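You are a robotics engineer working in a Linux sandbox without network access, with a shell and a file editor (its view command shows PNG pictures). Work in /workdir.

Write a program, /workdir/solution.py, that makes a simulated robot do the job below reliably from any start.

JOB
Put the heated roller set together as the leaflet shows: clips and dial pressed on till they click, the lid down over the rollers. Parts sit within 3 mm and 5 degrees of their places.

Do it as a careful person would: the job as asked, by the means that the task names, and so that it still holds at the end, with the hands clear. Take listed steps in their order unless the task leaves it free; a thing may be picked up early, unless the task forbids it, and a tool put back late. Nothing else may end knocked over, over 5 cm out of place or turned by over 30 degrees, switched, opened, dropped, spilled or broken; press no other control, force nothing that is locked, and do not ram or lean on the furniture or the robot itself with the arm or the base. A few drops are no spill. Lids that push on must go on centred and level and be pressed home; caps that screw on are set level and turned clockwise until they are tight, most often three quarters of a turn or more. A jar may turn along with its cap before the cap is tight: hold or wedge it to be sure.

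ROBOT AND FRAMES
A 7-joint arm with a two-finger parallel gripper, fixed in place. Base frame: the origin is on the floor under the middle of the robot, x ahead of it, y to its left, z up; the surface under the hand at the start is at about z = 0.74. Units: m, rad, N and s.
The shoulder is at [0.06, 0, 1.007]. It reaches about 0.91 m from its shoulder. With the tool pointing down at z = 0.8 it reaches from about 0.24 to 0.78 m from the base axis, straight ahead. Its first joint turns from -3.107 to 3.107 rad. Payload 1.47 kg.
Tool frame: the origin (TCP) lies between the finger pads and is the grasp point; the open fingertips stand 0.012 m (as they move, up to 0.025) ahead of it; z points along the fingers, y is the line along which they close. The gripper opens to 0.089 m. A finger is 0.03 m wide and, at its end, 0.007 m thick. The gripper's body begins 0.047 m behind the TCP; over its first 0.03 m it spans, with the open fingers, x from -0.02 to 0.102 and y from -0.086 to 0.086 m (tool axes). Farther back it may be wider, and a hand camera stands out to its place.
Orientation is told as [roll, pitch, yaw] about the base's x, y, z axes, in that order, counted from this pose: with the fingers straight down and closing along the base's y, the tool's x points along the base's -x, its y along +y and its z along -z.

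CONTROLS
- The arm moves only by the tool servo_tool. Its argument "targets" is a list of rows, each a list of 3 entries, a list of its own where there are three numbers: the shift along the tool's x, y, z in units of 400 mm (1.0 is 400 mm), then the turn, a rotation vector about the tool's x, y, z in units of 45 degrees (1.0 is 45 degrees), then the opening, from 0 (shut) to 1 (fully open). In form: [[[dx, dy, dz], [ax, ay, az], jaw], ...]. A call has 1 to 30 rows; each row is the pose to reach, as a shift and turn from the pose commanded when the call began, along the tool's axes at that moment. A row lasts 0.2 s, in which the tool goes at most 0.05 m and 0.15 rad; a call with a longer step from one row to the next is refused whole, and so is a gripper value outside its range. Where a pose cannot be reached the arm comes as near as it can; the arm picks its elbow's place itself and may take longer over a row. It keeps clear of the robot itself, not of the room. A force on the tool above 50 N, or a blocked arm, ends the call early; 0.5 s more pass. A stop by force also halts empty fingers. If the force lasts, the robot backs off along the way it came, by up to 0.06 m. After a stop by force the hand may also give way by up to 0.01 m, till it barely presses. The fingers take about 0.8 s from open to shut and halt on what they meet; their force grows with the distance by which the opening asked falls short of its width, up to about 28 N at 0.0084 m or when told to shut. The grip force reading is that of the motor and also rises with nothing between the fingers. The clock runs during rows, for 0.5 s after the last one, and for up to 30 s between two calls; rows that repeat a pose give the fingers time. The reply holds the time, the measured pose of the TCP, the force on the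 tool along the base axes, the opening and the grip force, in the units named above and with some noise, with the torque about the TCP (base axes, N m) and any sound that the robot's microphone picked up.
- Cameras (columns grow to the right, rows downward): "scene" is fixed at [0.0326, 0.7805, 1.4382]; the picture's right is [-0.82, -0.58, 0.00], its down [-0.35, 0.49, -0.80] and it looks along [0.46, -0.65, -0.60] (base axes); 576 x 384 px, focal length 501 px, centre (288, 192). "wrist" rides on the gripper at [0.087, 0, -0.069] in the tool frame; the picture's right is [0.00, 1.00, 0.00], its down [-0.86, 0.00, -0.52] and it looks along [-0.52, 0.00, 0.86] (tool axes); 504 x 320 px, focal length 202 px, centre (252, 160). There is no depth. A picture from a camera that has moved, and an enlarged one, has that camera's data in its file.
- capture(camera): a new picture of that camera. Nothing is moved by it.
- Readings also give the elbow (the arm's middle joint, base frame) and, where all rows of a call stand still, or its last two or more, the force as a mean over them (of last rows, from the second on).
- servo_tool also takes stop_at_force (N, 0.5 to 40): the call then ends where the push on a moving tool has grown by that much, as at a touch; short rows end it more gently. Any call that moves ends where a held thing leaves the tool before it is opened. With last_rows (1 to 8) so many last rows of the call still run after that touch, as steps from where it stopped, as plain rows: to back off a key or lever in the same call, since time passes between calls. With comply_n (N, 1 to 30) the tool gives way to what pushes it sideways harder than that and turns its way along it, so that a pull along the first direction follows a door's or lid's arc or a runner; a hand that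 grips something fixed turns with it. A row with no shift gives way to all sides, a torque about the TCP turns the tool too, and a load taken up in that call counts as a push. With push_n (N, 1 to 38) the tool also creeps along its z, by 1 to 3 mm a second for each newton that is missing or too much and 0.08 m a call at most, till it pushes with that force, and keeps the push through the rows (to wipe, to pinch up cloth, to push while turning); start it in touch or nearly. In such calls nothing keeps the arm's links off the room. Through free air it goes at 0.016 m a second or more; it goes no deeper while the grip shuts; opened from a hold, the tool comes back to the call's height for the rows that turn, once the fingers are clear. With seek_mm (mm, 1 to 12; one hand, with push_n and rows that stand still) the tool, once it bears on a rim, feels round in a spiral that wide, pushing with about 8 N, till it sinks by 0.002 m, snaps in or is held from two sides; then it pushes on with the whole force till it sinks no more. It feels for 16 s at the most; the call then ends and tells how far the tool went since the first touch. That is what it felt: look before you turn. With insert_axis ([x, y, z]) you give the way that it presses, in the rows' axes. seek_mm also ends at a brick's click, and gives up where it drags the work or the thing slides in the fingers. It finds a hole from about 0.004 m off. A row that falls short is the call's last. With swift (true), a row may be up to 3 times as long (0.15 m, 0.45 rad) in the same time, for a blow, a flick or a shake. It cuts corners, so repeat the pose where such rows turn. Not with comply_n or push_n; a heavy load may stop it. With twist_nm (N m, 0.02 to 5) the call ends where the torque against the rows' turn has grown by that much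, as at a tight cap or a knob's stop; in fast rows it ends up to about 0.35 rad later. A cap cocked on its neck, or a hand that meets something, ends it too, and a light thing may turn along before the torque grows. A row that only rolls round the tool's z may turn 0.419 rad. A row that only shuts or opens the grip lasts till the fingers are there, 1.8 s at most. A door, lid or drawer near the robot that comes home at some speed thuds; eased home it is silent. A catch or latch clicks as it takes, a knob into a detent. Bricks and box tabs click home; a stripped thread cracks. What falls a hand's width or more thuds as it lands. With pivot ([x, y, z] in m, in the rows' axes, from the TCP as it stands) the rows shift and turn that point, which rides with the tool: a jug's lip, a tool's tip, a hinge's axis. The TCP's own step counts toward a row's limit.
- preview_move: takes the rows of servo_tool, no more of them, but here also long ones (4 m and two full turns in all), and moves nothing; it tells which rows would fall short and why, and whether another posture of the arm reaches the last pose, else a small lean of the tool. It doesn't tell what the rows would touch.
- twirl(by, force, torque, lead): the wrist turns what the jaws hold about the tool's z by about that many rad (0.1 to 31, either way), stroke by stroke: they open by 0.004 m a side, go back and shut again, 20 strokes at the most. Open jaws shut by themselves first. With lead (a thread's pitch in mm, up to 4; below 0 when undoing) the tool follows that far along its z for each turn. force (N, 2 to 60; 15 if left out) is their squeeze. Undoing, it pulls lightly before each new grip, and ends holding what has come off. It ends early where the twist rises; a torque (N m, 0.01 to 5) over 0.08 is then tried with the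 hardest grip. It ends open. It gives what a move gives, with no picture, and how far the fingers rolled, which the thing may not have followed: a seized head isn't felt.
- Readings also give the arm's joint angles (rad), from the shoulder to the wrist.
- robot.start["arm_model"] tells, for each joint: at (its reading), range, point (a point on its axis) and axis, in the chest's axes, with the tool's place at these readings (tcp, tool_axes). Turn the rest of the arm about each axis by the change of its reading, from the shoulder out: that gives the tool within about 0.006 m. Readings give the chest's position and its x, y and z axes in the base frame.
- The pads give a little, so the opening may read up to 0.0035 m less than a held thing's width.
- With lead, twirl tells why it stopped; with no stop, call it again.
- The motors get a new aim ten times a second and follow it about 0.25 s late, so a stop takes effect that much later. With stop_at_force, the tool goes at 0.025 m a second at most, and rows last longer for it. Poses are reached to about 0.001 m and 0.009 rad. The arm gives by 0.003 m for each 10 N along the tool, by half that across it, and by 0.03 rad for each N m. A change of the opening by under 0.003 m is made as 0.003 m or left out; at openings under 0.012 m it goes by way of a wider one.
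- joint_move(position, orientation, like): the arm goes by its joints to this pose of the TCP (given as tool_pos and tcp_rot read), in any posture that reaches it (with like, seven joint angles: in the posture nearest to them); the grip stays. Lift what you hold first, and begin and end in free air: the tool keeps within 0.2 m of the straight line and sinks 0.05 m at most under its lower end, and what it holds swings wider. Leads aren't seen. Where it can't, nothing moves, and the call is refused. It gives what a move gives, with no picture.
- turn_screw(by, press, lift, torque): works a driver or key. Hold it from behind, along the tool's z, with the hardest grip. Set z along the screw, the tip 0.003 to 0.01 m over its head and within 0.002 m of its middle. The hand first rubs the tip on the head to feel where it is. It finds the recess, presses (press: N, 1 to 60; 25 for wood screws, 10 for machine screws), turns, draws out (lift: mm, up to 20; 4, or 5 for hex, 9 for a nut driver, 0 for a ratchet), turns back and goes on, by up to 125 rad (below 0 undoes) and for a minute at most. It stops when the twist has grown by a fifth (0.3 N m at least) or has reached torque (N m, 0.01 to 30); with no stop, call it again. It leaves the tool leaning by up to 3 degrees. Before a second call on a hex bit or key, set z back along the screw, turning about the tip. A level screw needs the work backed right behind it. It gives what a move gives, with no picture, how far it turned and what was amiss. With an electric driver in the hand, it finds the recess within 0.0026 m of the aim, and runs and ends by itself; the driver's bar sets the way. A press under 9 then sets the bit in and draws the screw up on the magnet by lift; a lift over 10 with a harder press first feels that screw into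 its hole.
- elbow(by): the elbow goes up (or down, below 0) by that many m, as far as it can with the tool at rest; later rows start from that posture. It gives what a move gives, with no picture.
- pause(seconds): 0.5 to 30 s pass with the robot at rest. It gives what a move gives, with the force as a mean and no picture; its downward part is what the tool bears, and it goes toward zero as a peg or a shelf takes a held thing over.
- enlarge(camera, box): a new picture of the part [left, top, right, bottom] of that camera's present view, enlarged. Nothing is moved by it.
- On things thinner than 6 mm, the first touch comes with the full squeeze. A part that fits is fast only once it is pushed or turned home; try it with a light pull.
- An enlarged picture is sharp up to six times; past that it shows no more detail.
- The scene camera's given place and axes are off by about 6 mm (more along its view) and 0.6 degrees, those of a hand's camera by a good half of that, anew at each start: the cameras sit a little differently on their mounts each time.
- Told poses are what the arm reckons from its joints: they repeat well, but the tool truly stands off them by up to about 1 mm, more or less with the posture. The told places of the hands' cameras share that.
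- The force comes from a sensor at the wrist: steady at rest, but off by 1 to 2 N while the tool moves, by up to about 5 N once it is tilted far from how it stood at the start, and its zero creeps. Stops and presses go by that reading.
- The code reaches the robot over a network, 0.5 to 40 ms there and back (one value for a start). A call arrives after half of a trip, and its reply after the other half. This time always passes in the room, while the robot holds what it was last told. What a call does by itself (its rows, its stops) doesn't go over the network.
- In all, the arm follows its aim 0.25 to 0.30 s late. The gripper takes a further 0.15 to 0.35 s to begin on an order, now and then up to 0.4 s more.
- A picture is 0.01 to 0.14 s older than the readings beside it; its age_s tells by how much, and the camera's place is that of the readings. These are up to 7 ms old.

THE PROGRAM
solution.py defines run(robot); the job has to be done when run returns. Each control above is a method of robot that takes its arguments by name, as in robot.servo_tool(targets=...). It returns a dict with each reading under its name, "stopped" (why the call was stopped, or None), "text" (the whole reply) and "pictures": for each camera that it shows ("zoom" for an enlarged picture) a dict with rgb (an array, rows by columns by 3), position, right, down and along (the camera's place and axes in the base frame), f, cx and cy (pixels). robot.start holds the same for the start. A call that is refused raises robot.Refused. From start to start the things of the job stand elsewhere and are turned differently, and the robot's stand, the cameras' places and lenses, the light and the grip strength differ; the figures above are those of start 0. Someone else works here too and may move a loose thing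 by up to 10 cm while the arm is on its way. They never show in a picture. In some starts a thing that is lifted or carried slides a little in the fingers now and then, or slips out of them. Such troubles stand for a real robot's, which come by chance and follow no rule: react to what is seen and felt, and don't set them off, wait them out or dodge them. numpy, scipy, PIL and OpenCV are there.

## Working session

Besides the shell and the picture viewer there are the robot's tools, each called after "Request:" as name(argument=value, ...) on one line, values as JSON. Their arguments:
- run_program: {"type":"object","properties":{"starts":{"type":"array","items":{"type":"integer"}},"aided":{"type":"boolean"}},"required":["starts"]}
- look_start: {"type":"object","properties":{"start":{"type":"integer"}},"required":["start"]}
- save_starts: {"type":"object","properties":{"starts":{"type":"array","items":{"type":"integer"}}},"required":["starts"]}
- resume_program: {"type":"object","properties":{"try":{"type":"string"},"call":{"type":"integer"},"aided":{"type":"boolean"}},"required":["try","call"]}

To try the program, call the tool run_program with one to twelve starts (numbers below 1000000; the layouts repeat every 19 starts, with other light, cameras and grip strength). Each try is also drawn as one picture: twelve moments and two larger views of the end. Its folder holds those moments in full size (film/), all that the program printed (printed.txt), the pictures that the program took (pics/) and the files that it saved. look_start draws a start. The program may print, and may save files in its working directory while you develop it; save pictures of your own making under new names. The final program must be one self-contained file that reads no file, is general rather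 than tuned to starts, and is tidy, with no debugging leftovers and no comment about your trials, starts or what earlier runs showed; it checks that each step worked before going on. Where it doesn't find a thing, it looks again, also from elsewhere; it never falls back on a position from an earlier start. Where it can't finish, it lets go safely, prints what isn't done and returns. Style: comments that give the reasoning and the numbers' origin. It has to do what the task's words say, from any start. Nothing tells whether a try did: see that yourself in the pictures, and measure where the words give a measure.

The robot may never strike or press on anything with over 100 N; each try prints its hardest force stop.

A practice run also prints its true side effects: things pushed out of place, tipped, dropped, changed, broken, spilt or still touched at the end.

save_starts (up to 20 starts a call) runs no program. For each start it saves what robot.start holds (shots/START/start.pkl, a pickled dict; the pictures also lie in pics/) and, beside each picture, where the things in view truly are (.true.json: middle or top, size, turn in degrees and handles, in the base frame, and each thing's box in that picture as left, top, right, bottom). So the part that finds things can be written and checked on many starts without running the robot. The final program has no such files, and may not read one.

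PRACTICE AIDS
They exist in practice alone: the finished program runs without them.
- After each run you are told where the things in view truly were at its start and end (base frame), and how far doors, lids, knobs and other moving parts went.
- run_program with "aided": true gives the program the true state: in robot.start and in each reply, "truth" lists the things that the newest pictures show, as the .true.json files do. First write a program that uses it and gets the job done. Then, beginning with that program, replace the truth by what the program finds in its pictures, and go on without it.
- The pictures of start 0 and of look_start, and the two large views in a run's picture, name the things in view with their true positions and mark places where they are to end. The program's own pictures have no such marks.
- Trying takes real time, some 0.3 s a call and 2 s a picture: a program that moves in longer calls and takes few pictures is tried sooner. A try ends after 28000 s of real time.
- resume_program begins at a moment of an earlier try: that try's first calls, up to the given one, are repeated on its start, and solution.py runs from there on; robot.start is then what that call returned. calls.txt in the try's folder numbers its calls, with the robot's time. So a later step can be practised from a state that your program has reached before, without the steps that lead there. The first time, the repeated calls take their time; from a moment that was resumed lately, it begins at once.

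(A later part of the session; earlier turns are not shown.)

```bash
cd /workdir && cat src/10_head.py src/20_arm.py src/25_things.py
```

```text
"""Put the heated roller set together as its leaflet shows."""
import collections
import copy
import functools
import itertools

import cv2
import numpy as np
from scipy.optimize import least_squares
from scipy.spatial.transform import Rotation

rad = np.radians
UP = np.array([0.0, 0.0, 1.0])


class Trouble(Exception):
    """A step did not go as planned; the caller looks again and starts the step anew."""


# ---------------------------------------------------------------- poses

def unit(v):
    return v / np.maximum(np.linalg.norm(v, axis=-1, keepdims=True), 1e-12)


def turn(v):
    """Rotation matrix of a rotation vector."""
    x, y, z = v
    a = np.sqrt(x * x + y * y + z * z)
    if a < 1e-12:
        return np.eye(3)
    K = np.array([[0, -z, y], [z, 0, -x], [-y, x, 0]]) / a
    return np.eye(3) + np.sin(a) * K + (1 - np.cos(a)) * K @ K


def turn_of(R):
    return Rotation.from_matrix(R).as_rotvec()


def yawed(a):
    return turn((0, 0, a))


def wrap(a):
    return (a + np.pi) % (2 * np.pi) - np.pi


class Pose:
    """A rigid motion: pose(points) carries points over, a @ b chains two."""

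    def __init__(self, p=(0, 0, 0), R=None):
        self.p = np.array(p, float)
        self.R = np.eye(3) if R is None else R

    def __call__(self, points):
        return np.asarray(points) @ self.R.T + self.p

    def __matmul__(self, other):
        return Pose(self(other.p), self.R @ other.R)

    def inv(self):
        return Pose(-self.R.T @ self.p, self.R.T)

    def local(self, points):
        return (np.asarray(points) - self.p) @ self.R

    def shifted(self, by):
        return Pose(self.p + by, self.R)

    def raised(self, by):
        return self.shifted(by * UP)

    @property
    def yaw(self):
        return np.arctan2(self.R[1, 0], self.R[0, 0])


def tool_axes(azimuth, lean):
    """The tool with its camera toward the azimuth, the fingers leaning that way (camera on top) by lean."""
    return yawed(azimuth) @ turn((0, -lean, 0)) @ np.diag([1.0, -1.0, -1.0])


# ---------------------------------------------------------------- the arm

FULL_OPENING = 0.089
HEADROOM = 0.125                                # the tallest thing, the lid on its board, is 0.110 m high
GIVE = 0.0006                                   # m by which the arm falls short of its aim for each N, pushing down
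TOOL_AT_ZERO = np.diag([-1.0, 1.0, -1.0])       # the tool's axes at roll = pitch = yaw = 0
CAMERA = Pose((0.087, 0, -0.069),               # the hand camera on the tool: columns right, down, along
              np.array([[0, -0.8544, -0.5196], [1, 0, 0], [0, -0.5196, 0.8544]]))
LOOK_DOWN = np.arctan2(0.5196, 0.8544)          # the lean at which that camera looks straight down


class Kinematics:
    """The arm model that the robot gives at the start."""

    def __init__(self, start):
        model = start["arm_model"]
        chest = Pose(start["chest position"], np.array(start["chest axes"]).T)
        self.at = np.array(model["at"])
        self.low, self.high = np.array(model["range"]).T
        self.points = chest(model["point"])
        self.axes = unit(np.array(model["axis"]) @ chest.R.T)
        self.tool = chest @ Pose(model["tcp"], Rotation.from_matrix(np.array(model["tool_axes"]).T).as_matrix())
        self.shoulder = self.points[1]

    def forward(self, q):
        """The tool's pose, and a point on each joint's axis with that axis."""
        R, t = np.eye(3), np.zeros(3)
        points, axes = np.empty((7, 3)), np.empty((7, 3))
        for i in range(7):
            points[i], axes[i] = R @ self.points[i] + t, R @ self.axes[i]
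            R = R @ turn(self.axes[i] * (q[i] - self.at[i]))
            t = points[i] - R @ self.points[i]
        return Pose(t, R) @ self.tool, points, axes

    def stretch(self, tool):
        """Least distance from shoulder to wrist joint, which lies 0.247 m behind the TCP and 0.076 m aside."""
        d = tool.local(self.shoulder) + (0, 0, 0.247)
        return np.hypot(np.hypot(d[0], d[1]) - 0.076, d[2])

    def reaches(self, tool):
        """Upper arm and forearm add up to 0.649 m; the elbow is kept from locking and from folding up."""
        return 0.22 < self.stretch(tool) < 0.636

    def drawn_in(self, tool):
        """The pose, moved level toward the shoulder as far as it takes to bring it within reach."""
        while self.stretch(tool) > 0.642:
            tool = tool.shifted(0.002 * unit((self.shoulder - tool((0, 0, -0.247))) * (1, 1, 0)))
        return tool

    def solve(self, tool, seed=None):
        """Joint angles for a tool pose, elbow up and clear of the joints' ends, or None."""
        if self.stretch(tool) > 0.643:
            return None
        if seed is None:
            wrist = tool((0, 0, -0.247)) - self.shoulder
            seed = np.array([np.arctan2(wrist[1], wrist[0]), 0.2, 0, 1.8, 0, 1.2, 0])
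            roll = turn_of(self.forward(seed)[0].R.T @ tool.R)[2]
            seed[6] = np.clip(roll, -2.7, 2.7)
        q = np.array(seed, float)
        for step in range(70):
            now, points, axes = self.forward(q)
            miss = np.r_[tool.p - now.p, 0.3 * turn_of(tool.R @ now.R.T)]
            if step > 5 and np.linalg.norm(miss) < 3e-4:
                return q
            J = np.vstack([np.cross(axes, now.p - points).T, 0.3 * axes.T])
            back = J.T @ np.linalg.inv(J @ J.T + 1e-4 * np.eye(6))
            dq = back @ miss
            if step < 15:                       # the spare freedom goes into keeping the elbow on top
                dq += (np.eye(7) - back @ J)[:, 2] * -q[2]
            q = np.clip(q + dq * min(1, 0.4 / max(np.abs(dq).max(), 1e-9)), self.low + 0.25, self.high - 0.25)
        return None


class Arm:
    """Moves in base-frame poses, on top of the robot's rows."""

    def __init__(self, robot):
        self.robot = robot
        self.kin = Kinematics(robot.start)
        self.clicked = False                    # stays set once a click is heard, till the caller clears it
        self.held = None                        # the thing in the fingers, in tool axes
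        self.note(robot.start)
        self.aim = self.pose                    # rows count from the pose last commanded, not the one read
        self.jaw = self.opening
        self.table = 0.74                       # as told; it is measured along with the camera's mount
        self.headroom = HEADROOM

    def note(self, reply):
        self.pose = Pose(reply["tool_pos"], Rotation.from_euler("xyz", reply["tcp_rot"]).as_matrix() @ TOOL_AT_ZERO)
        self.q = np.array(reply["joint angles"])
        self.opening = reply["opening"]
        self.force = np.array(reply.get("mean force", reply["ft_force"]))
        self.stopped = reply["stopped"]
        self.clicked |= any(word in str(reply.get("heard", "")) for word in ("snap", "click"))

    def follow(self, poses, jaw=None, **options):
        """Run through the poses, one a row. False if the robot stopped on the way."""
        if jaw is not None:
            self.jaw = float(np.clip(jaw, 0, FULL_OPENING))
        for first in range(0, len(poses), 30):
            batch = poses[first:first + 30]
            steps = [self.aim.inv() @ pose for pose in batch]
            rows = [[(s.p / 0.4).tolist(), (turn_of(s.R) / rad(45)).tolist(), self.jaw / FULL_OPENING] for s in steps]
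            self.note(self.robot.servo_tool(targets=rows, **options))
            self.aim = self.pose if self.stopped else batch[-1]
            if "left the tool" in str(self.stopped):
                self.drop()
                if not options:                 # nothing was held: the tips came off a thing that they pressed on
                    return self.move(poses[-1], 0.025)
            if self.stopped:
                return False
        return True

    def drop(self):
        """The fingers are found empty."""
        lost, self.held = self.held, None
        if lost:
            raise Trouble(f"the {lost.kind.name} slipped out of the fingers")

    def line(self, goal, step=0.04, start=None):
        """Rows on the straight way to the goal, within the limits of 0.05 m and 0.15 rad a row."""
        start = start or self.aim
        spin = turn_of(start.R.T @ goal.R)
        n = int(max(1, np.ceil(np.linalg.norm(goal.p - start.p) / step), np.ceil(np.linalg.norm(spin) / 0.13)))
        return [Pose(start.p + (goal.p - start.p) * k / n, start.R @ turn(spin * k / n)) for k in range(1, n + 1)]

    def move(self, goal, step=0.04, rest=0, **options):
        return self.follow(self.line(goal, step) + [goal] * rest, **options)

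    def grip(self, opening):
        self.follow([self.aim], jaw=opening)

    def settle(self):
        """A call returns while the tool still creeps, and a picture is older than its readings: wait for rest."""
        for _ in range(4):
            before = self.pose
            self.note(self.robot.pause(seconds=0.5))
            if np.linalg.norm(self.pose.p - before.p) < 0.0007:
                break
        self.aim = self.pose                    # in free air; this takes out what stops and sag have left

    def at(self, goal):
        """Whether the tool got there; poses are reached to about 1 mm and 0.01 rad."""
        miss = goal.inv() @ self.pose
        return np.linalg.norm(miss.p) < 0.004 and np.linalg.norm(turn_of(miss.R)) < 0.04

    def hover(self, tool):
        """The pose over this one at which the hand, and what it holds, clear all on the table."""
        points = hand_at(tool, 0.02)
        if self.held:
            points = np.vstack([points, tool(self.held.corners())])
        return self.kin.drawn_in(tool.raised(max(0, self.table + self.headroom - points[:, 2].min())))

    def rise(self):
        """Straight up to the height for travel."""
        goal = self.hover(self.aim)
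        if np.linalg.norm(goal.p - self.aim.p) > 0.003:
            rows = [self.kin.drawn_in(row) for row in self.line(goal, 0.025)]
            if not self.follow(rows):
                raise Trouble(f"stopped on the way up ({self.stopped})")

    def lower(self, goal, jaw=None):
        """Over the goal first, then straight down to it through free air, and to rest there."""
        over = Pose((*goal.p[:2], max(self.aim.p[2], goal.p[2])), goal.R)
        rows = self.line(self.kin.drawn_in(over), 0.025) + [self.kin.drawn_in(over)]
        if not self.follow(rows + [self.kin.drawn_in(row) for row in self.line(goal, 0.02, over)], jaw):
            raise Trouble(f"stopped on the way down ({self.stopped})")
        self.settle()
        if not self.at(goal):
            raise Trouble("the arm falls short of the pose")

    def feel(self, goal, force, **options):
        """Over the goal, then down to it slowly till something pushes back. True if nothing did."""
        over = Pose((*goal.p[:2], self.aim.p[2]), goal.R)
        return self.follow(self.line(over) + self.line(goal, 0.004, over), stop_at_force=force, **options)

    def push(self, touch, force):
        """Push down with about that force from the pose of first touch, then take the spring out of the arm.
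        As the arm gives, the tool drifts outward by a fifth of that; aiming inward keeps the push straight."""
        inward = unit((self.kin.shoulder - touch.p) * (1, 1, 0))
        self.follow(self.line(touch.shifted(GIVE * force * (0.2 * inward - UP)), 0.003), stop_at_force=min(force + 4, 40))
        self.move(Pose((*touch.p[:2], self.pose.p[2]), touch.R))

    def travel(self, goal, jaw=None):
        """Go straight to a goal at travelling height. The tool turns as it would if the joints ran evenly, which
        keeps the wrist off its ends; should the arm still fall short, it goes the rest by its joints."""
        self.rise()
        start, q0, q1 = self.aim, self.q, self.kin.solve(goal)
        if q1 is None:
            raise Trouble("no posture reaches the pose")
        n = int(np.ceil(max(np.linalg.norm(goal.p - start.p) / 0.036, np.abs(q1 - q0).max() / 0.11, 1)))
        rows = [start]
        for k in range(1, n):
            R = self.kin.forward(q0 + (q1 - q0) * k / n)[0].R
            rows += self.line(self.hover(Pose(start.p + (goal.p - start.p) * k / n, R)), 0.048, rows[-1])
        rows += self.line(goal, 0.048, rows[-1])
        if not self.follow(rows[1:], jaw):
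            raise Trouble(f"stopped on the way ({self.stopped})")
        if not self.at(goal) or np.abs(self.q - q1).max() > 1.0:
            high = self.kin.drawn_in(goal.raised(0.06))         # by its joints the tool may sag 0.05 m
            self.aim = self.pose
            self.move(self.kin.drawn_in(self.aim.raised(0.06)))
            if not (self.swing(high, q1) and self.move(goal) and self.at(goal)):
                raise Trouble("the arm falls short of the pose")

    def swing(self, goal, q):
        """Go by the joints, into the posture nearest to q."""
        angles = Rotation.from_matrix(goal.R @ TOOL_AT_ZERO).as_euler("xyz")
        try:
            self.note(self.robot.joint_move(position=goal.p.tolist(), orientation=angles.tolist(), like=q.tolist()))
        except self.robot.Refused:
            self.aim = self.pose
            return False
        self.aim = self.pose if self.stopped else goal
        if "left the tool" in str(self.stopped):
            self.drop()
        return not self.stopped


# ---------------------------------------------------------------- the things, as measured in close pictures
# A part's frame has its origin in the middle of its foot and z up its axis. A clip's gap faces its -y, the
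# dial's pointer its +y. The warmer's origin lies on the table under the middle of its plate, with +y toward
# its back. The leaflet has gaps to the front and the pointer to the back: every part takes the warmer's yaw.

BOARD = 0.008                                   # the two boards' thickness; their rim is 2 mm more
DECK, PLATE, POST_TOP = 0.038, 0.046, 0.092     # heights on the warmer
PLATE_HALF = (0.117, 0.066)
PLATE_BOX = ((-0.117, -0.066, 0), (0.117, 0.066, PLATE))
POSTS = [(x, 0.034, 0.011) for x in (-0.078, 0, 0.078)] + [(x, -0.034, 0.008) for x in (-0.087, -0.029, 0.029, 0.087)]
BODY = ((-0.125, -0.118, 0), (0.125, 0.073, DECK))
SPINDLE = np.array([0.085, -0.094, DECK])
SPINDLE_LENGTH = 0.009
DOTS = np.array([SPINDLE + (-0.0167 * np.sin(a), 0.0167 * np.cos(a), 0.0006) for a in rad(40) * np.arange(-3, 4)])
FLANGE = 0.004                                  # a roller's foot, on which its clip comes to rest
HALF_GAP = rad(51)
LID_HALF, LID_TOP = (0.121, 0.070), 0.080
SPACING = 0.002                                 # between the points of an outline


def arc(radius, z, half=np.pi, at=(0, 0)):
    """Points and tangents of a circle, or of the part within half of the +y direction."""
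    n = max(12, int(2 * half * radius / SPACING))
    a = half * (2 * (np.arange(n) + 0.5) / n - 1)
    points = np.c_[at[0] + radius * np.sin(a), at[1] + radius * np.cos(a), np.full(n, z)]
    return np.hstack([points, np.c_[np.cos(a), -np.sin(a), np.zeros(n)]])


def segment(a, b, spacing=SPACING):
    a, b = np.array(a, float), np.array(b, float)
    n = max(2, int(np.linalg.norm(b - a) / spacing))
    return np.hstack([a + (b - a) * (np.arange(n)[:, None] + 0.5) / n, np.tile(unit(b - a), (n, 1))])


def rectangle(half, z):
    """A level rectangle's sides, without the rounded corners."""
    x, y = half
    return np.vstack([segment((-x + 0.005, s * y, z), (x - 0.005, s * y, z), 0.004) for s in (-1, 1)]
                     + [segment((s * x, -y + 0.005, z), (s * x, y - 0.005, z), 0.004) for s in (-1, 1)])


def ring(radius, z, n=24):
    a = np.arange(n) * 2 * np.pi / n
    return np.c_[radius * np.cos(a), radius * np.sin(a), np.full(n, z)]


def box_corners(low, high):
    return np.array(list(itertools.product(*zip(low, high))), float)


def box_distance(points, low, high):
    d = np.maximum(np.asarray(low) - points, points - np.asarray(high))
    x, y, z = np.moveaxis(d, -1, 0)
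    return np.linalg.norm(np.maximum(d, 0), axis=-1) + np.minimum(np.maximum(np.maximum(x, y), z), 0)


def cylinder_distance(points, radius, z0, z1):
    out = np.hypot(points[..., 0], points[..., 1]) - radius
    over = np.maximum(z0 - points[..., 2], points[..., 2] - z1)
    return np.hypot(np.maximum(out, 0), np.maximum(over, 0)) + np.minimum(np.maximum(out, over), 0)


def through_tube(points, eye, radius):
    """Where the lines from the points (0) to the eye (1) enter and leave an endless tube round z."""
    d = eye - points
    a = np.maximum((d[:, :2] ** 2).sum(1), 1e-12)
    b = (points[:, :2] * d[:, :2]).sum(1)
    root = b * b - a * ((points[:, :2] ** 2).sum(1) - radius ** 2)
    half = np.sqrt(np.maximum(root, 0))
    return np.where(root > 0, (-b - half) / a, 9), np.where(root > 0, (-b + half) / a, 9)


def through_slab(start, end, low, high):
    d = np.where(np.abs(end - start) < 1e-9, 1e-9, end - start)
    a, b = (low - start) / d, (high - start) / d
    return np.minimum(a, b), np.maximum(a, b)


class Kind:
    """A shape turned about z: solids (radius, from z, to z), with the edges that show on it."""
    colour = None
    wall = (0, 0)                               # the stretch of z that fingers can hold
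    half_arc = np.pi
    twins = [Pose()]                            # the ways to turn it that serve as well

    def __init__(self, name, solids, edges):
        self.name, self.solids, self.edges = name, solids, np.vstack(edges)
        self.radius = solids[0][0] if solids else 0
        self.height = max([s[2] for s in solids], default=0)
        self.extent = np.hypot(self.radius + 0.003, self.height / 2)       # no point lies farther from the middle
        self.pieces = [np.vstack([ring(r, a), ring(r, b)]) for r, a, b in solids]
        self.over = Pose((0, 0, self.height), turn((0, np.pi, 0)))          # turns it end for end

    def outline(self, eye):
        """Edges as rows of point and tangent, with the two lines where the wall turns away from the eye."""
        rows = [self.edges]
        distance = np.hypot(eye[0], eye[1])
        if self.wall[1] and distance > self.radius * 1.5:
            for side in (-1, 1):
                a = wrap(np.arctan2(eye[0], eye[1]) + side * np.arccos(self.radius / distance))
                if abs(a) <= self.half_arc:
                    x, y = self.radius * np.sin(a), self.radius * np.cos(a)
                    rows.append(segment((x, y, self.wall[0]), (x, y, self.wall[1])))
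        return np.vstack(rows)

    def hides(self, points, eye):
        """Which points it hides from the eye; it counts as 0.2 mm smaller, so as not to hide its own skin."""
        hidden = np.zeros(len(points), bool)
        for radius, z0, z1 in self.solids:
            a, b = through_tube(points, eye, radius - 0.0002)
            c, d = through_slab(points[:, 2], eye[2], z0 + 0.0002, z1 - 0.0002)
            hidden |= np.maximum(np.maximum(a, c), 0) < np.minimum(np.minimum(b, d), 1)
        return hidden

    def distance(self, points):
        return np.min([cylinder_distance(points, *solid) for solid in self.solids], 0)


class Roller(Kind):
    def __init__(self, name, radius, disc, colour):
        super().__init__(name, [(radius, 0, 0.058), (radius - 0.002, 0, 0.060), (radius + 0.003, 0, FLANGE)],
                         [arc(disc, 0.060), arc(radius - 0.002, 0.060), arc(radius, 0.058), arc(radius, FLANGE)])
        self.colour, self.wall = colour, (FLANGE, 0.058)
        self.pieces = [np.vstack([ring(radius, FLANGE), ring(radius, 0.058), ring(radius - 0.002, 0.060)])]
        self.twins = [Pose(R=yawed(a)) for a in rad(np.arange(0, 360, 15))]
        self.disc = ring(disc, 0.060)           # white, so it is no part of the coloured silhouette


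class Clip(Kind):
    """Its two ends look alike, but it clicks with only one of them down. Till one end has been tried, either will
    do; after that the clip is of the kind .tried, whose frame has the other end for its foot."""

    def __init__(self, name, radius, colour):
        length, inner = 0.044, radius - 0.0026
        self.half_arc = half = np.pi - HALF_GAP
        lips = [(s * r * np.sin(half), r * np.cos(half)) for s in (-1, 1) for r in (inner, radius)]
        super().__init__(name, [(radius, 0, length)],
                         [arc(r, z, half) for r in (inner, radius) for z in (0, length)]
                         + [segment((x, y, 0), (x, y, length)) for x, y in lips])
        self.colour, self.wall = colour, (0, length)
        a = np.linspace(-half, half, 13)
        self.pieces = [np.array([(r * np.sin(b), r * np.cos(b), z) for b in a[k:k + 2] for r in (inner, radius)
                                 for z in (0, length)]) for k in range(12)]
        self.tried = copy.copy(self)
        self.twins = [Pose(), self.over]

    def hides(self, points, eye):
        hidden = np.zeros(len(points), bool)
        for radius in (self.radius - 0.0004, self.radius - 0.0022):
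            for t in through_tube(points, eye, radius):
                x, y, z = (points + t[:, None] * (eye - points)).T
                hidden |= ((t > 0) & (t < 1) & (z > 0.0002) & (z < self.height - 0.0002)
                           & (np.abs(np.arctan2(x, y)) < self.half_arc - 0.02))
        return hidden

    def distance(self, points):
        return np.maximum(super().distance(points), -self.radius * np.cos(HALF_GAP) - points[..., 1])


class Lid(Kind):
    """Held by its knob, which is the turned solid; the box is see-through and hides nothing."""

    def __init__(self):
        rounded_top = rectangle((0.1208, 0.0698), 0.0765)       # where the rounded edge shows from most sides
        super().__init__("lid", [(0.012, LID_TOP, 0.102)], [rounded_top, arc(0.0118, 0.102)])
        self.wall = (LID_TOP, 0.102)
        self.box = ((-LID_HALF[0], -LID_HALF[1], 0), LID_HALF + (LID_TOP,))
        self.pieces.append(box_corners(*self.box))
        self.twins = [Pose(), Pose(R=yawed(np.pi))]
        self.extent = 0.15
        self.feet = rectangle((0.118, 0.0673), 0), rectangle(LID_HALF, 0)

    def outline(self, eye):
        """Of each wall's foot, the edge on the eye's side shows."""
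        rows = [super().outline(eye)]
        for foot, side in zip(self.feet, (-1, 1)):
            outward = np.sign(foot[:, :2]) * (1 - np.abs(foot[:, 3:5]))
            rows.append(foot[side * ((eye[:2] - foot[:, :2]) * outward).sum(1) > 0.01])
        return np.vstack(rows)

    def distance(self, points):
        return np.minimum(super().distance(points), box_distance(points, *self.box))


class Dial(Kind):
    def __init__(self):
        super().__init__("dial", [(0.013, 0, 0.0165), (0.0115, 0, 0.018)],
                         [arc(0.0115, 0.018), arc(0.013, 0.0165), arc(0.013, 0)]
                         + [segment((x, 0.0035, 0.0182), (x, 0.0105, 0.0182), 0.0007) for x in (-0.0006, 0.0006)])
        self.wall = (0, 0.0165)


class Warmer(Kind):
    """The base with its posts, and with the parts that sit on it (things in its own frame)."""

    def __init__(self, fitted=()):
        super().__init__("warmer", [], [rectangle(PLATE_HALF, PLATE - 0.0005)])
        self.pieces = [box_corners(*BODY), box_corners(*PLATE_BOX)]
        self.members = list(fitted)
        for x, y, r in POSTS:
            post = Kind("post", [(r, PLATE, POST_TOP - 0.002), (r - 0.002, PLATE, POST_TOP)], [arc(r - 0.002, POST_TOP)])
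            self.members.append(Thing(post, Pose((x, y, 0))))

    def outline(self, eye):
        rows = [self.edges]
        for thing in self.members:
            own = thing.kind.outline(thing.pose.local(eye))
            rows.append(np.hstack([thing.pose(own[:, :3]), own[:, 3:] @ thing.pose.R.T]))
        return np.vstack(rows)

    def hides(self, points, eye):
        return np.any([thing.hides(points, eye) for thing in self.members], 0)

    def distance(self, points):
        return np.min([box_distance(points, *BODY), box_distance(points, *PLATE_BOX)]
                      + [thing.distance(points) for thing in self.members], 0)


DIAL, LID = Dial(), Lid()
LARGE_ROLLER = Roller("large roller", 0.018, 0.011, "purple")
SMALL_ROLLER = Roller("small roller", 0.013, 0.008, "pink")
LARGE_CLIP = Clip("large clip", 0.0209, "purple")
SMALL_CLIP = Clip("small clip", 0.0159, "pink")


class Seat:
    """Where a part belongs, in the warmer's frame. It meets its post, spindle or roller at the height mouth."""

    def __init__(self, kind, at, mouth, clicks=False):
        self.kind, self.pose, self.mouth, self.clicks = kind, Pose(at), mouth, clicks

    def takes(self, kind):
        return kind.name == self.kind.name


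STEPS = [[Seat(DIAL, SPINDLE + 0.001 * UP, DECK + SPINDLE_LENGTH, True)],       # in the leaflet's order
         [Seat(LARGE_ROLLER if y > 0 else SMALL_ROLLER, (x, y, PLATE), POST_TOP) for x, y, _ in POSTS],
         [Seat(LARGE_CLIP if y > 0 else SMALL_CLIP, (x, y, PLATE + FLANGE), PLATE + 0.060, True) for x, y, _ in POSTS],
         [Seat(LID, (0, 0, DECK), PLATE + 0.060)]]


class Thing:
    """A kind at a pose."""

    def __init__(self, kind, pose, quality=1.0):
        self.kind, self.pose, self.quality = kind, pose, quality

    @property
    def middle(self):
        return self.pose((0, 0, self.kind.height / 2))

    @property
    def stance(self):
        """1 on its foot, -1 on its head, 0 lying."""
        return int(np.sign(self.pose.R[2, 2])) * (abs(self.pose.R[2, 2]) > np.cos(rad(30)))

    def corners(self):
        return self.pose(np.vstack(self.kind.pieces))

    def distance(self, points):
        return self.kind.distance(self.pose.local(points))

    def hides(self, points, eye):
        return self.kind.hides(self.pose.local(points), self.pose.local(eye))


BARE_WARMER = Warmer()


# ---------------------------------------------------------------- the hand

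PAD_HALF, PAD_LENGTH = 0.0155, 0.040


def fingertip(opening):
    """How far the fingertips stand ahead of the TCP: they swing on links of 0.0575 m."""
    return 0.025 - 0.0575 + np.sqrt(0.0575 ** 2 - ((opening - 0.016) / 2) ** 2)


def finger_boxes(opening):
    """Pad, backing, joint and knuckles of both fingers, in tool axes."""
    t, y = fingertip(opening), opening / 2
    one = [(PAD_HALF, y, y + 0.007, t - PAD_LENGTH, t), (0.008, y, y + 0.0135, t - PAD_LENGTH, t - 0.008),
           (0.015, y, y + 0.016, t - 0.052, t - PAD_LENGTH), (0.015, min(y, 0.014), y + 0.030, t - 0.066, t - 0.050),
           (0.008, y, y + 0.047, t - 0.090, t - 0.060)]
    return [((-x, min(s * a, s * b), z0), (x, max(s * a, s * b), z1)) for x, a, b, z0, z1 in one for s in (-1, 1)]


PALM = ((-0.024, -0.051, -0.080), (0.024, 0.051, -0.047))
BODY_BOXES = [PALM, ((-0.038, -0.051, -0.150), (0.038, 0.051, -0.080)),
              ((-0.057, -0.028, -0.120), (-0.030, 0.028, -0.082)),       # the box on the back of the hand
              ((0.072, -0.015, -0.098), (0.108, 0.015, -0.060)),         # the camera and its bracket
              ((0.035, -0.006, -0.125), (0.080, 0.006, -0.085)),
              ((-0.040, -0.040, -0.290), (0.040, 0.040, -0.150))]


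def skin(box, step):
    """Points all over a box's faces."""
    low, high = np.array(box)
    points = np.array(list(itertools.product(*[np.linspace(a, b, int(np.ceil((b - a) / step)) + 1) for a, b in zip(low, high)])))
    return points[((points == low) | (points == high)).any(1)]


@functools.lru_cache(None)
def hand_skin(millimetres):
    """Points on the whole hand at that opening, in tool axes."""
    return np.vstack([skin(box, 0.007) for box in finger_boxes(millimetres / 1000)] + [skin(box, 0.016) for box in BODY_BOXES])


def hand_at(tool, opening):
    return tool(hand_skin(round(opening * 1000)))
```

```bash
cd /workdir && cat src/30_view.py src/40_fit.py
```

```text
# ---------------------------------------------------------------- pictures

def sample(image, pixels, how=cv2.INTER_LINEAR):
    """The image at an array of pixels; 0 outside of it."""
    pixels = np.asarray(pixels, np.float32)
    flat = pixels.reshape(-1, 2)
    rows = np.zeros((-(-len(flat) // 1000) or 1, 1000, 2), np.float32)
    rows.reshape(-1, 2)[:len(flat)] = np.clip(flat, -100, 10000)
    out = cv2.remap(image, rows, None, how)
    return out.reshape((-1,) + image.shape[2:])[:len(flat)].reshape(pixels.shape[:-1] + image.shape[2:])


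def fill(mask, pixels, value):
    """Fill the convex hull of the pixels."""
    cv2.fillConvexPoly(mask, cv2.convexHull(np.round(np.clip(pixels, -20000, 20000) * 16).astype(np.int32)), value, shift=4)


def grow(mask, pixels):
    size = 2 * int(round(pixels)) + 1
    return cv2.dilate(mask.astype(np.uint8), cv2.getStructuringElement(cv2.MORPH_ELLIPSE, (size, size)))


def contrast(change):
    """The size of a change of colour. Hue counts double: shadows have none."""
    grey = change.mean(-1, keepdims=True)
    return np.sqrt(grey[..., 0] ** 2 + 4 * ((change - grey) ** 2).sum(-1))


class View:
    """A picture with its camera. Pixel coordinates are array indices."""

    def __init__(self, rgb, told, f, centre, mount, opening):
        self.rgb, self.told, self.f, self.centre, self.opening = rgb, told, f, np.array(centre), opening
        self.size = np.array(rgb.shape[1::-1])
        self.tool = told @ CAMERA.inv()
        self.smooth = cv2.GaussianBlur(rgb.astype(np.float32), (0, 0), 0.7)
        logs = np.log(self.smooth + 10)         # the 10 keeps the grain of dark places from counting as colour
        self.chroma = logs[..., ::2] - logs[..., 1:2]       # red and blue, each against green
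        self.grain = np.median(contrast(self.smooth[::4, 2::4] - self.smooth[::4, :-2:4])) * 0.8
        self.remount(mount)

    def remount(self, mount):
        """Set the camera's true place, and mark the pixels that the hand leaves open."""
        self.camera = self.told @ mount
        hand = np.zeros(self.rgb.shape[:2], np.uint8)
        for box in finger_boxes(self.opening) + [((-0.024, -0.051, -0.056), PALM[1])]:
            fill(hand, self.project(self.tool(box_corners(*box))), 1)
        self.open = grow(hand, 0.0007 * self.scale(self.tool.p)) == 0

    def project(self, points):
        d = self.camera.local(points)
        return self.centre + self.f * d[..., :2] / np.maximum(d[..., 2:], 1e-3)

    def onto(self, pixels, z):
        """Where the pixels' rays meet the level z."""
        xy = (np.asarray(pixels, float) - self.centre) / self.f
        rays = np.concatenate([xy, np.ones_like(xy[..., :1])], -1) @ self.camera.R.T
        return self.camera.p + rays * (z - self.camera.p[2]) / np.minimum(rays[..., 2:], -1e-3)

    def inside(self, pixels, rim=0):
        return ((pixels >= rim) & (pixels <= self.size - 1 - rim)).all(-1)

    def sees(self, pixels):
        return sample(self.open.astype(np.uint8), pixels, cv2.INTER_NEAREST) > 0

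    def scale(self, point):
        """Pixels to a metre at that point."""
        return self.f / max(self.camera.local(point)[2], 1e-3)


def stitch(tiles):
    """Join two rows of two tiles. Each has an exposure of its own, so they are matched along the seams."""
    (a, b), (c, d) = [[t.astype(np.float32) + 1 for t in row] for row in tiles]

    def ratio(one, other):
        return np.median(one.mean(0) / other.mean(0), axis=0)

    b *= ratio(a[:, -2:].swapaxes(0, 1), b[:, :2].swapaxes(0, 1))
    c *= ratio(a[-2:], c[:2])
    d *= np.sqrt(ratio(b[-2:], d[:2]) * ratio(c[:, -2:].swapaxes(0, 1), d[:, :2].swapaxes(0, 1)))
    return np.vstack([np.hstack([a, b]), np.hstack([c, d])]) - 1


class Eye:
    """The hand camera."""

    def __init__(self, arm):
        self.arm = arm
        self.mount = Pose()                     # how the camera truly sits, from where it is told to
        first = arm.robot.start["pictures"]["wrist"]
        self.f, self.centre = first["f"], np.array([first["cx"], first["cy"]])
        self.size = np.array(first["rgb"].shape[1::-1])

    def view(self, rgb, picture):
        axes = Rotation.from_matrix(np.array([picture["right"], picture["down"], picture["along"]]).T).as_matrix()
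        return View(rgb, Pose(picture["position"], axes), picture["f"], (picture["cx"] - 0.5, picture["cy"] - 0.5),
                    self.mount, self.arm.opening)

    def enlarged(self, corner, size):
        box = [int(v) for v in np.r_[corner, corner + size]]
        return self.arm.robot.enlarge(camera="wrist", box=box)["pictures"]["zoom"]

    def doubled(self):
        """The whole field at twice the resolution, from four enlargements."""
        self.arm.settle()
        half = self.size // 2
        tiles = [[self.enlarged(half * (i, j), half) for i in (0, 1)] for j in (0, 1)]
        return self.view(stitch([[t["rgb"] for t in row] for row in tiles]), tiles[0][0])

    def close(self, points):
        """The largest enlargement (sharp up to six times) that holds the points."""
        self.arm.settle()
        d = (self.arm.pose @ CAMERA @ self.mount).local(points)
        pixels = np.clip(self.centre + self.f * d[:, :2] / np.maximum(d[:, 2:], 1e-3), 0, self.size)
        low, high = pixels.min(0), pixels.max(0)
        size = np.round(self.size * np.clip(((high - low) / self.size).max(), 1 / 6, 1))
        picture = self.enlarged(np.round(np.clip((low + high - size) / 2, 0, self.size - size)), size)
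        return self.view(picture["rgb"], picture)


def cube(centre, half):
    return np.asarray(centre) + np.array(list(itertools.product((-1, 1), repeat=3))) * half


# ---------------------------------------------------------------- fitting shapes to pictures

def colour_masks(view, white):
    """Pink and purple pixels. Against the warmer's white plate, red + 0.6 blue (each the log of its share of
    green) is about 0 on wood, boards and greys in warm or cool light, 0.24 on the pale pink clips and more on
    the other parts; purple has more blue than red, pink less."""
    red, blue = np.moveaxis(view.chroma - white, -1, 0)
    tint = red + 0.6 * blue
    coloured = (tint > 0.125) & (red > 0.06) & (view.smooth.max(-1) > 28) & view.open
    purple = blue - red > 0.06
    return {"pink": coloured & ~purple, "purple": coloured & purple, "tint": tint}


def silhouette(thing, view, corner=(0, 0), size=None):
    """The thing's mask in the view, or in a window of it; of a roller, the coloured part."""
    mask = np.zeros((view.size if size is None else size)[::-1], np.uint8)
    for piece in thing.kind.pieces:
        fill(mask, view.project(thing.pose(piece)) - corner, 1)
    if isinstance(thing.kind, Roller) and thing.pose.local(view.camera.p)[2] > thing.kind.height:
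        fill(mask, view.project(thing.pose(thing.kind.disc)) - corner, 0)
    return mask


def visible_outline(thing, view, others=()):
    """The outline's points that the view shows: in the thing's frame, as pixels, and their normals."""
    eye = view.camera.p
    rows = thing.kind.outline(thing.pose.local(eye))
    points = thing.pose(rows[:, :3])
    pixels = view.project(points)
    keep = view.sees(pixels) & view.inside(pixels, 3) & ~thing.hides(points, eye)
    for other in others:
        keep &= ~other.hides(points, eye)
    along = unit(view.project(points + 1e-4 * rows[:, 3:] @ thing.pose.R.T) - pixels)
    return rows[keep, :3], pixels[keep], along[keep, ::-1] * (-1, 1)


def edge_strength(view, pixels, normals, offsets):
    """Contrast across the line at these offsets along each normal; 1 is the least that counts as an edge."""
    steps = np.r_[offsets[0] - 1, offsets[0] - 0.5, offsets, offsets[-1] + 0.5, offsets[-1] + 1]
    where = pixels[:, None] + steps[None, :, None] * normals[:, None]
    aside = (normals[:, ::-1] * (-1, 1))[:, None]
    profile = sum(sample(view.smooth, where + k * aside) for k in (-2, -1, 0, 1, 2)) / 5
    least = np.maximum(0.025 * (profile.mean((1, 2))[:, None] + 40), 2 * view.grain)
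    return contrast(profile[:, 4:] - profile[:, :-4]) / least


def find_edges(view, pixels, normals, reach):
    """For each pixel the offset of the likeliest edge within reach along its normal, and whether there is one."""
    n = int(np.ceil(reach * 2)) + 1
    offsets = np.arange(-n, n + 1) / 2
    strength = edge_strength(view, pixels, normals, offsets)
    before, here, after = strength[:, :-2], strength[:, 1:-1], strength[:, 2:]
    tops = np.where((here >= before) & (here >= after) & (here > 1), here, 0)
    best = (np.sqrt(tops) * np.exp(-0.5 * (offsets[1:-1] / reach) ** 2)).argmax(1)
    a, b, c, found = (x[np.arange(len(best)), best] for x in (before, here, after, tops))
    return offsets[1:-1][best] + 0.25 * (a - c) / np.minimum(a - 2 * b + c, -1e-9), found > 0


def find_borders(thing, view, mask, pixels, normals, reach):
    """Like find_edges, but only where the silhouette ends, and in a colour mask: slower to mislead."""
    own = silhouette(thing, view)
    step = max(1.5, 0.0008 * view.scale(thing.middle))
    side = (sample(own, pixels - step * normals, cv2.INTER_NEAREST).astype(int)
            - sample(own, pixels + step * normals, cv2.INTER_NEAREST))
    offsets = np.arange(-int(reach) - 2, int(reach) + 3)
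    where = pixels[:, None] + offsets[None, :, None] * normals[:, None]
    profile = sample(mask.astype(np.float32), where)
    fall = (profile[:, :-2] - profile[:, 2:]) * side[:, None] * view.sees(where[:, 2:]) * view.sees(where[:, :-2])
    best = (fall * np.exp(-0.5 * (offsets[1:-1] / reach) ** 2)).argmax(1)
    return offsets[1:-1][best].astype(float), fall[np.arange(len(best)), best] > 0.6


def fit(thing, views, spread, reaches, others=(), masks=None, axes=np.eye(3), expected=None):
    """Move the thing till its outline lies on the edges in the views.

    spread is how far it may be from the expected pose (else its present one): three shifts and three turns about
    its middle, along the given axes. reaches are the search widths of the rounds, in m; with masks, the rounds
    wider than 2 mm go by the colour's border. The quality is the share of the outline that has found its edge.
    """
    expected = Thing(thing.kind, expected or thing.pose)
    thing = Thing(thing.kind, thing.pose, 0.0)
    frame = np.kron(np.eye(2), axes)
    stiffness = frame @ np.diag(1 / np.asarray(spread, float) ** 2) @ frame.T
    for reach in reaches:
        matches, shown = [], 0
        for k, view in enumerate(views):
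            points, pixels, normals = visible_outline(thing, view, others)
            if len(points) < 5:
                continue
            scale = view.scale(thing.middle)
            if masks and reach > 0.002:
                offsets, found = find_borders(thing, view, masks[k], pixels, normals, reach * scale)
            else:
                offsets, found = find_edges(view, pixels, normals, max(1.5, reach * scale))
            noise = np.hypot(0.5, 0.0002 * scale)           # half a pixel, and 0.2 mm for shape and calibration
            matches.append((view, points[found], (pixels + offsets[:, None] * normals)[found], normals[found],
                            noise, max(noise, 0.3 * reach * scale)))
            shown += len(points)
        for _ in range(4):
            middle = thing.middle
            H = stiffness.copy()
            g = stiffness @ np.r_[expected.middle - middle, turn_of(expected.pose.R @ thing.pose.R.T)]
            agreeing = 0
            for view, points, edges, normals, noise, slack in matches:
                world = thing.pose(points)
                d = view.camera.local(world)
                miss = ((edges - view.project(world)) * normals).sum(1)
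                pull = np.c_[normals, -(normals * d[:, :2]).sum(1) / d[:, 2]] * view.f / d[:, 2:] @ view.camera.R.T
                J = np.hstack([pull, np.cross(world - middle, pull)])
                weight = 0.25 / noise ** 2 / (1 + (miss / slack) ** 2) ** 2     # neighbours share their errors
                H += J.T @ (J * weight[:, None])
                g += J.T @ (weight * miss)
                agreeing += (np.abs(miss) < 1.6 * noise).sum()
            step = np.linalg.solve(H, g)
            spin = turn(step[3:])
            thing.pose = Pose(middle + step[:3] + spin @ (thing.pose.p - middle), spin @ thing.pose.R)
        thing.quality = agreeing / max(shown, 20)
    return thing


def level_grid(low, high, step, z):
    x, y = np.meshgrid(np.arange(low[0], high[0], step), np.arange(low[1], high[1], step), indexing="ij")
    return np.dstack([x, y, np.full_like(x, z)])


def blobs(mask):
    """Pixels (column, row) of each connected patch."""
    count, labels, stats, _ = cv2.connectedComponentsWithStats(mask.astype(np.uint8))
    for k in range(1, count):
        left, top, width, height, _ = stats[k]
        yield np.argwhere(labels[top:top + height, left:left + width] == k)[:, ::-1] + (left, top)
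```

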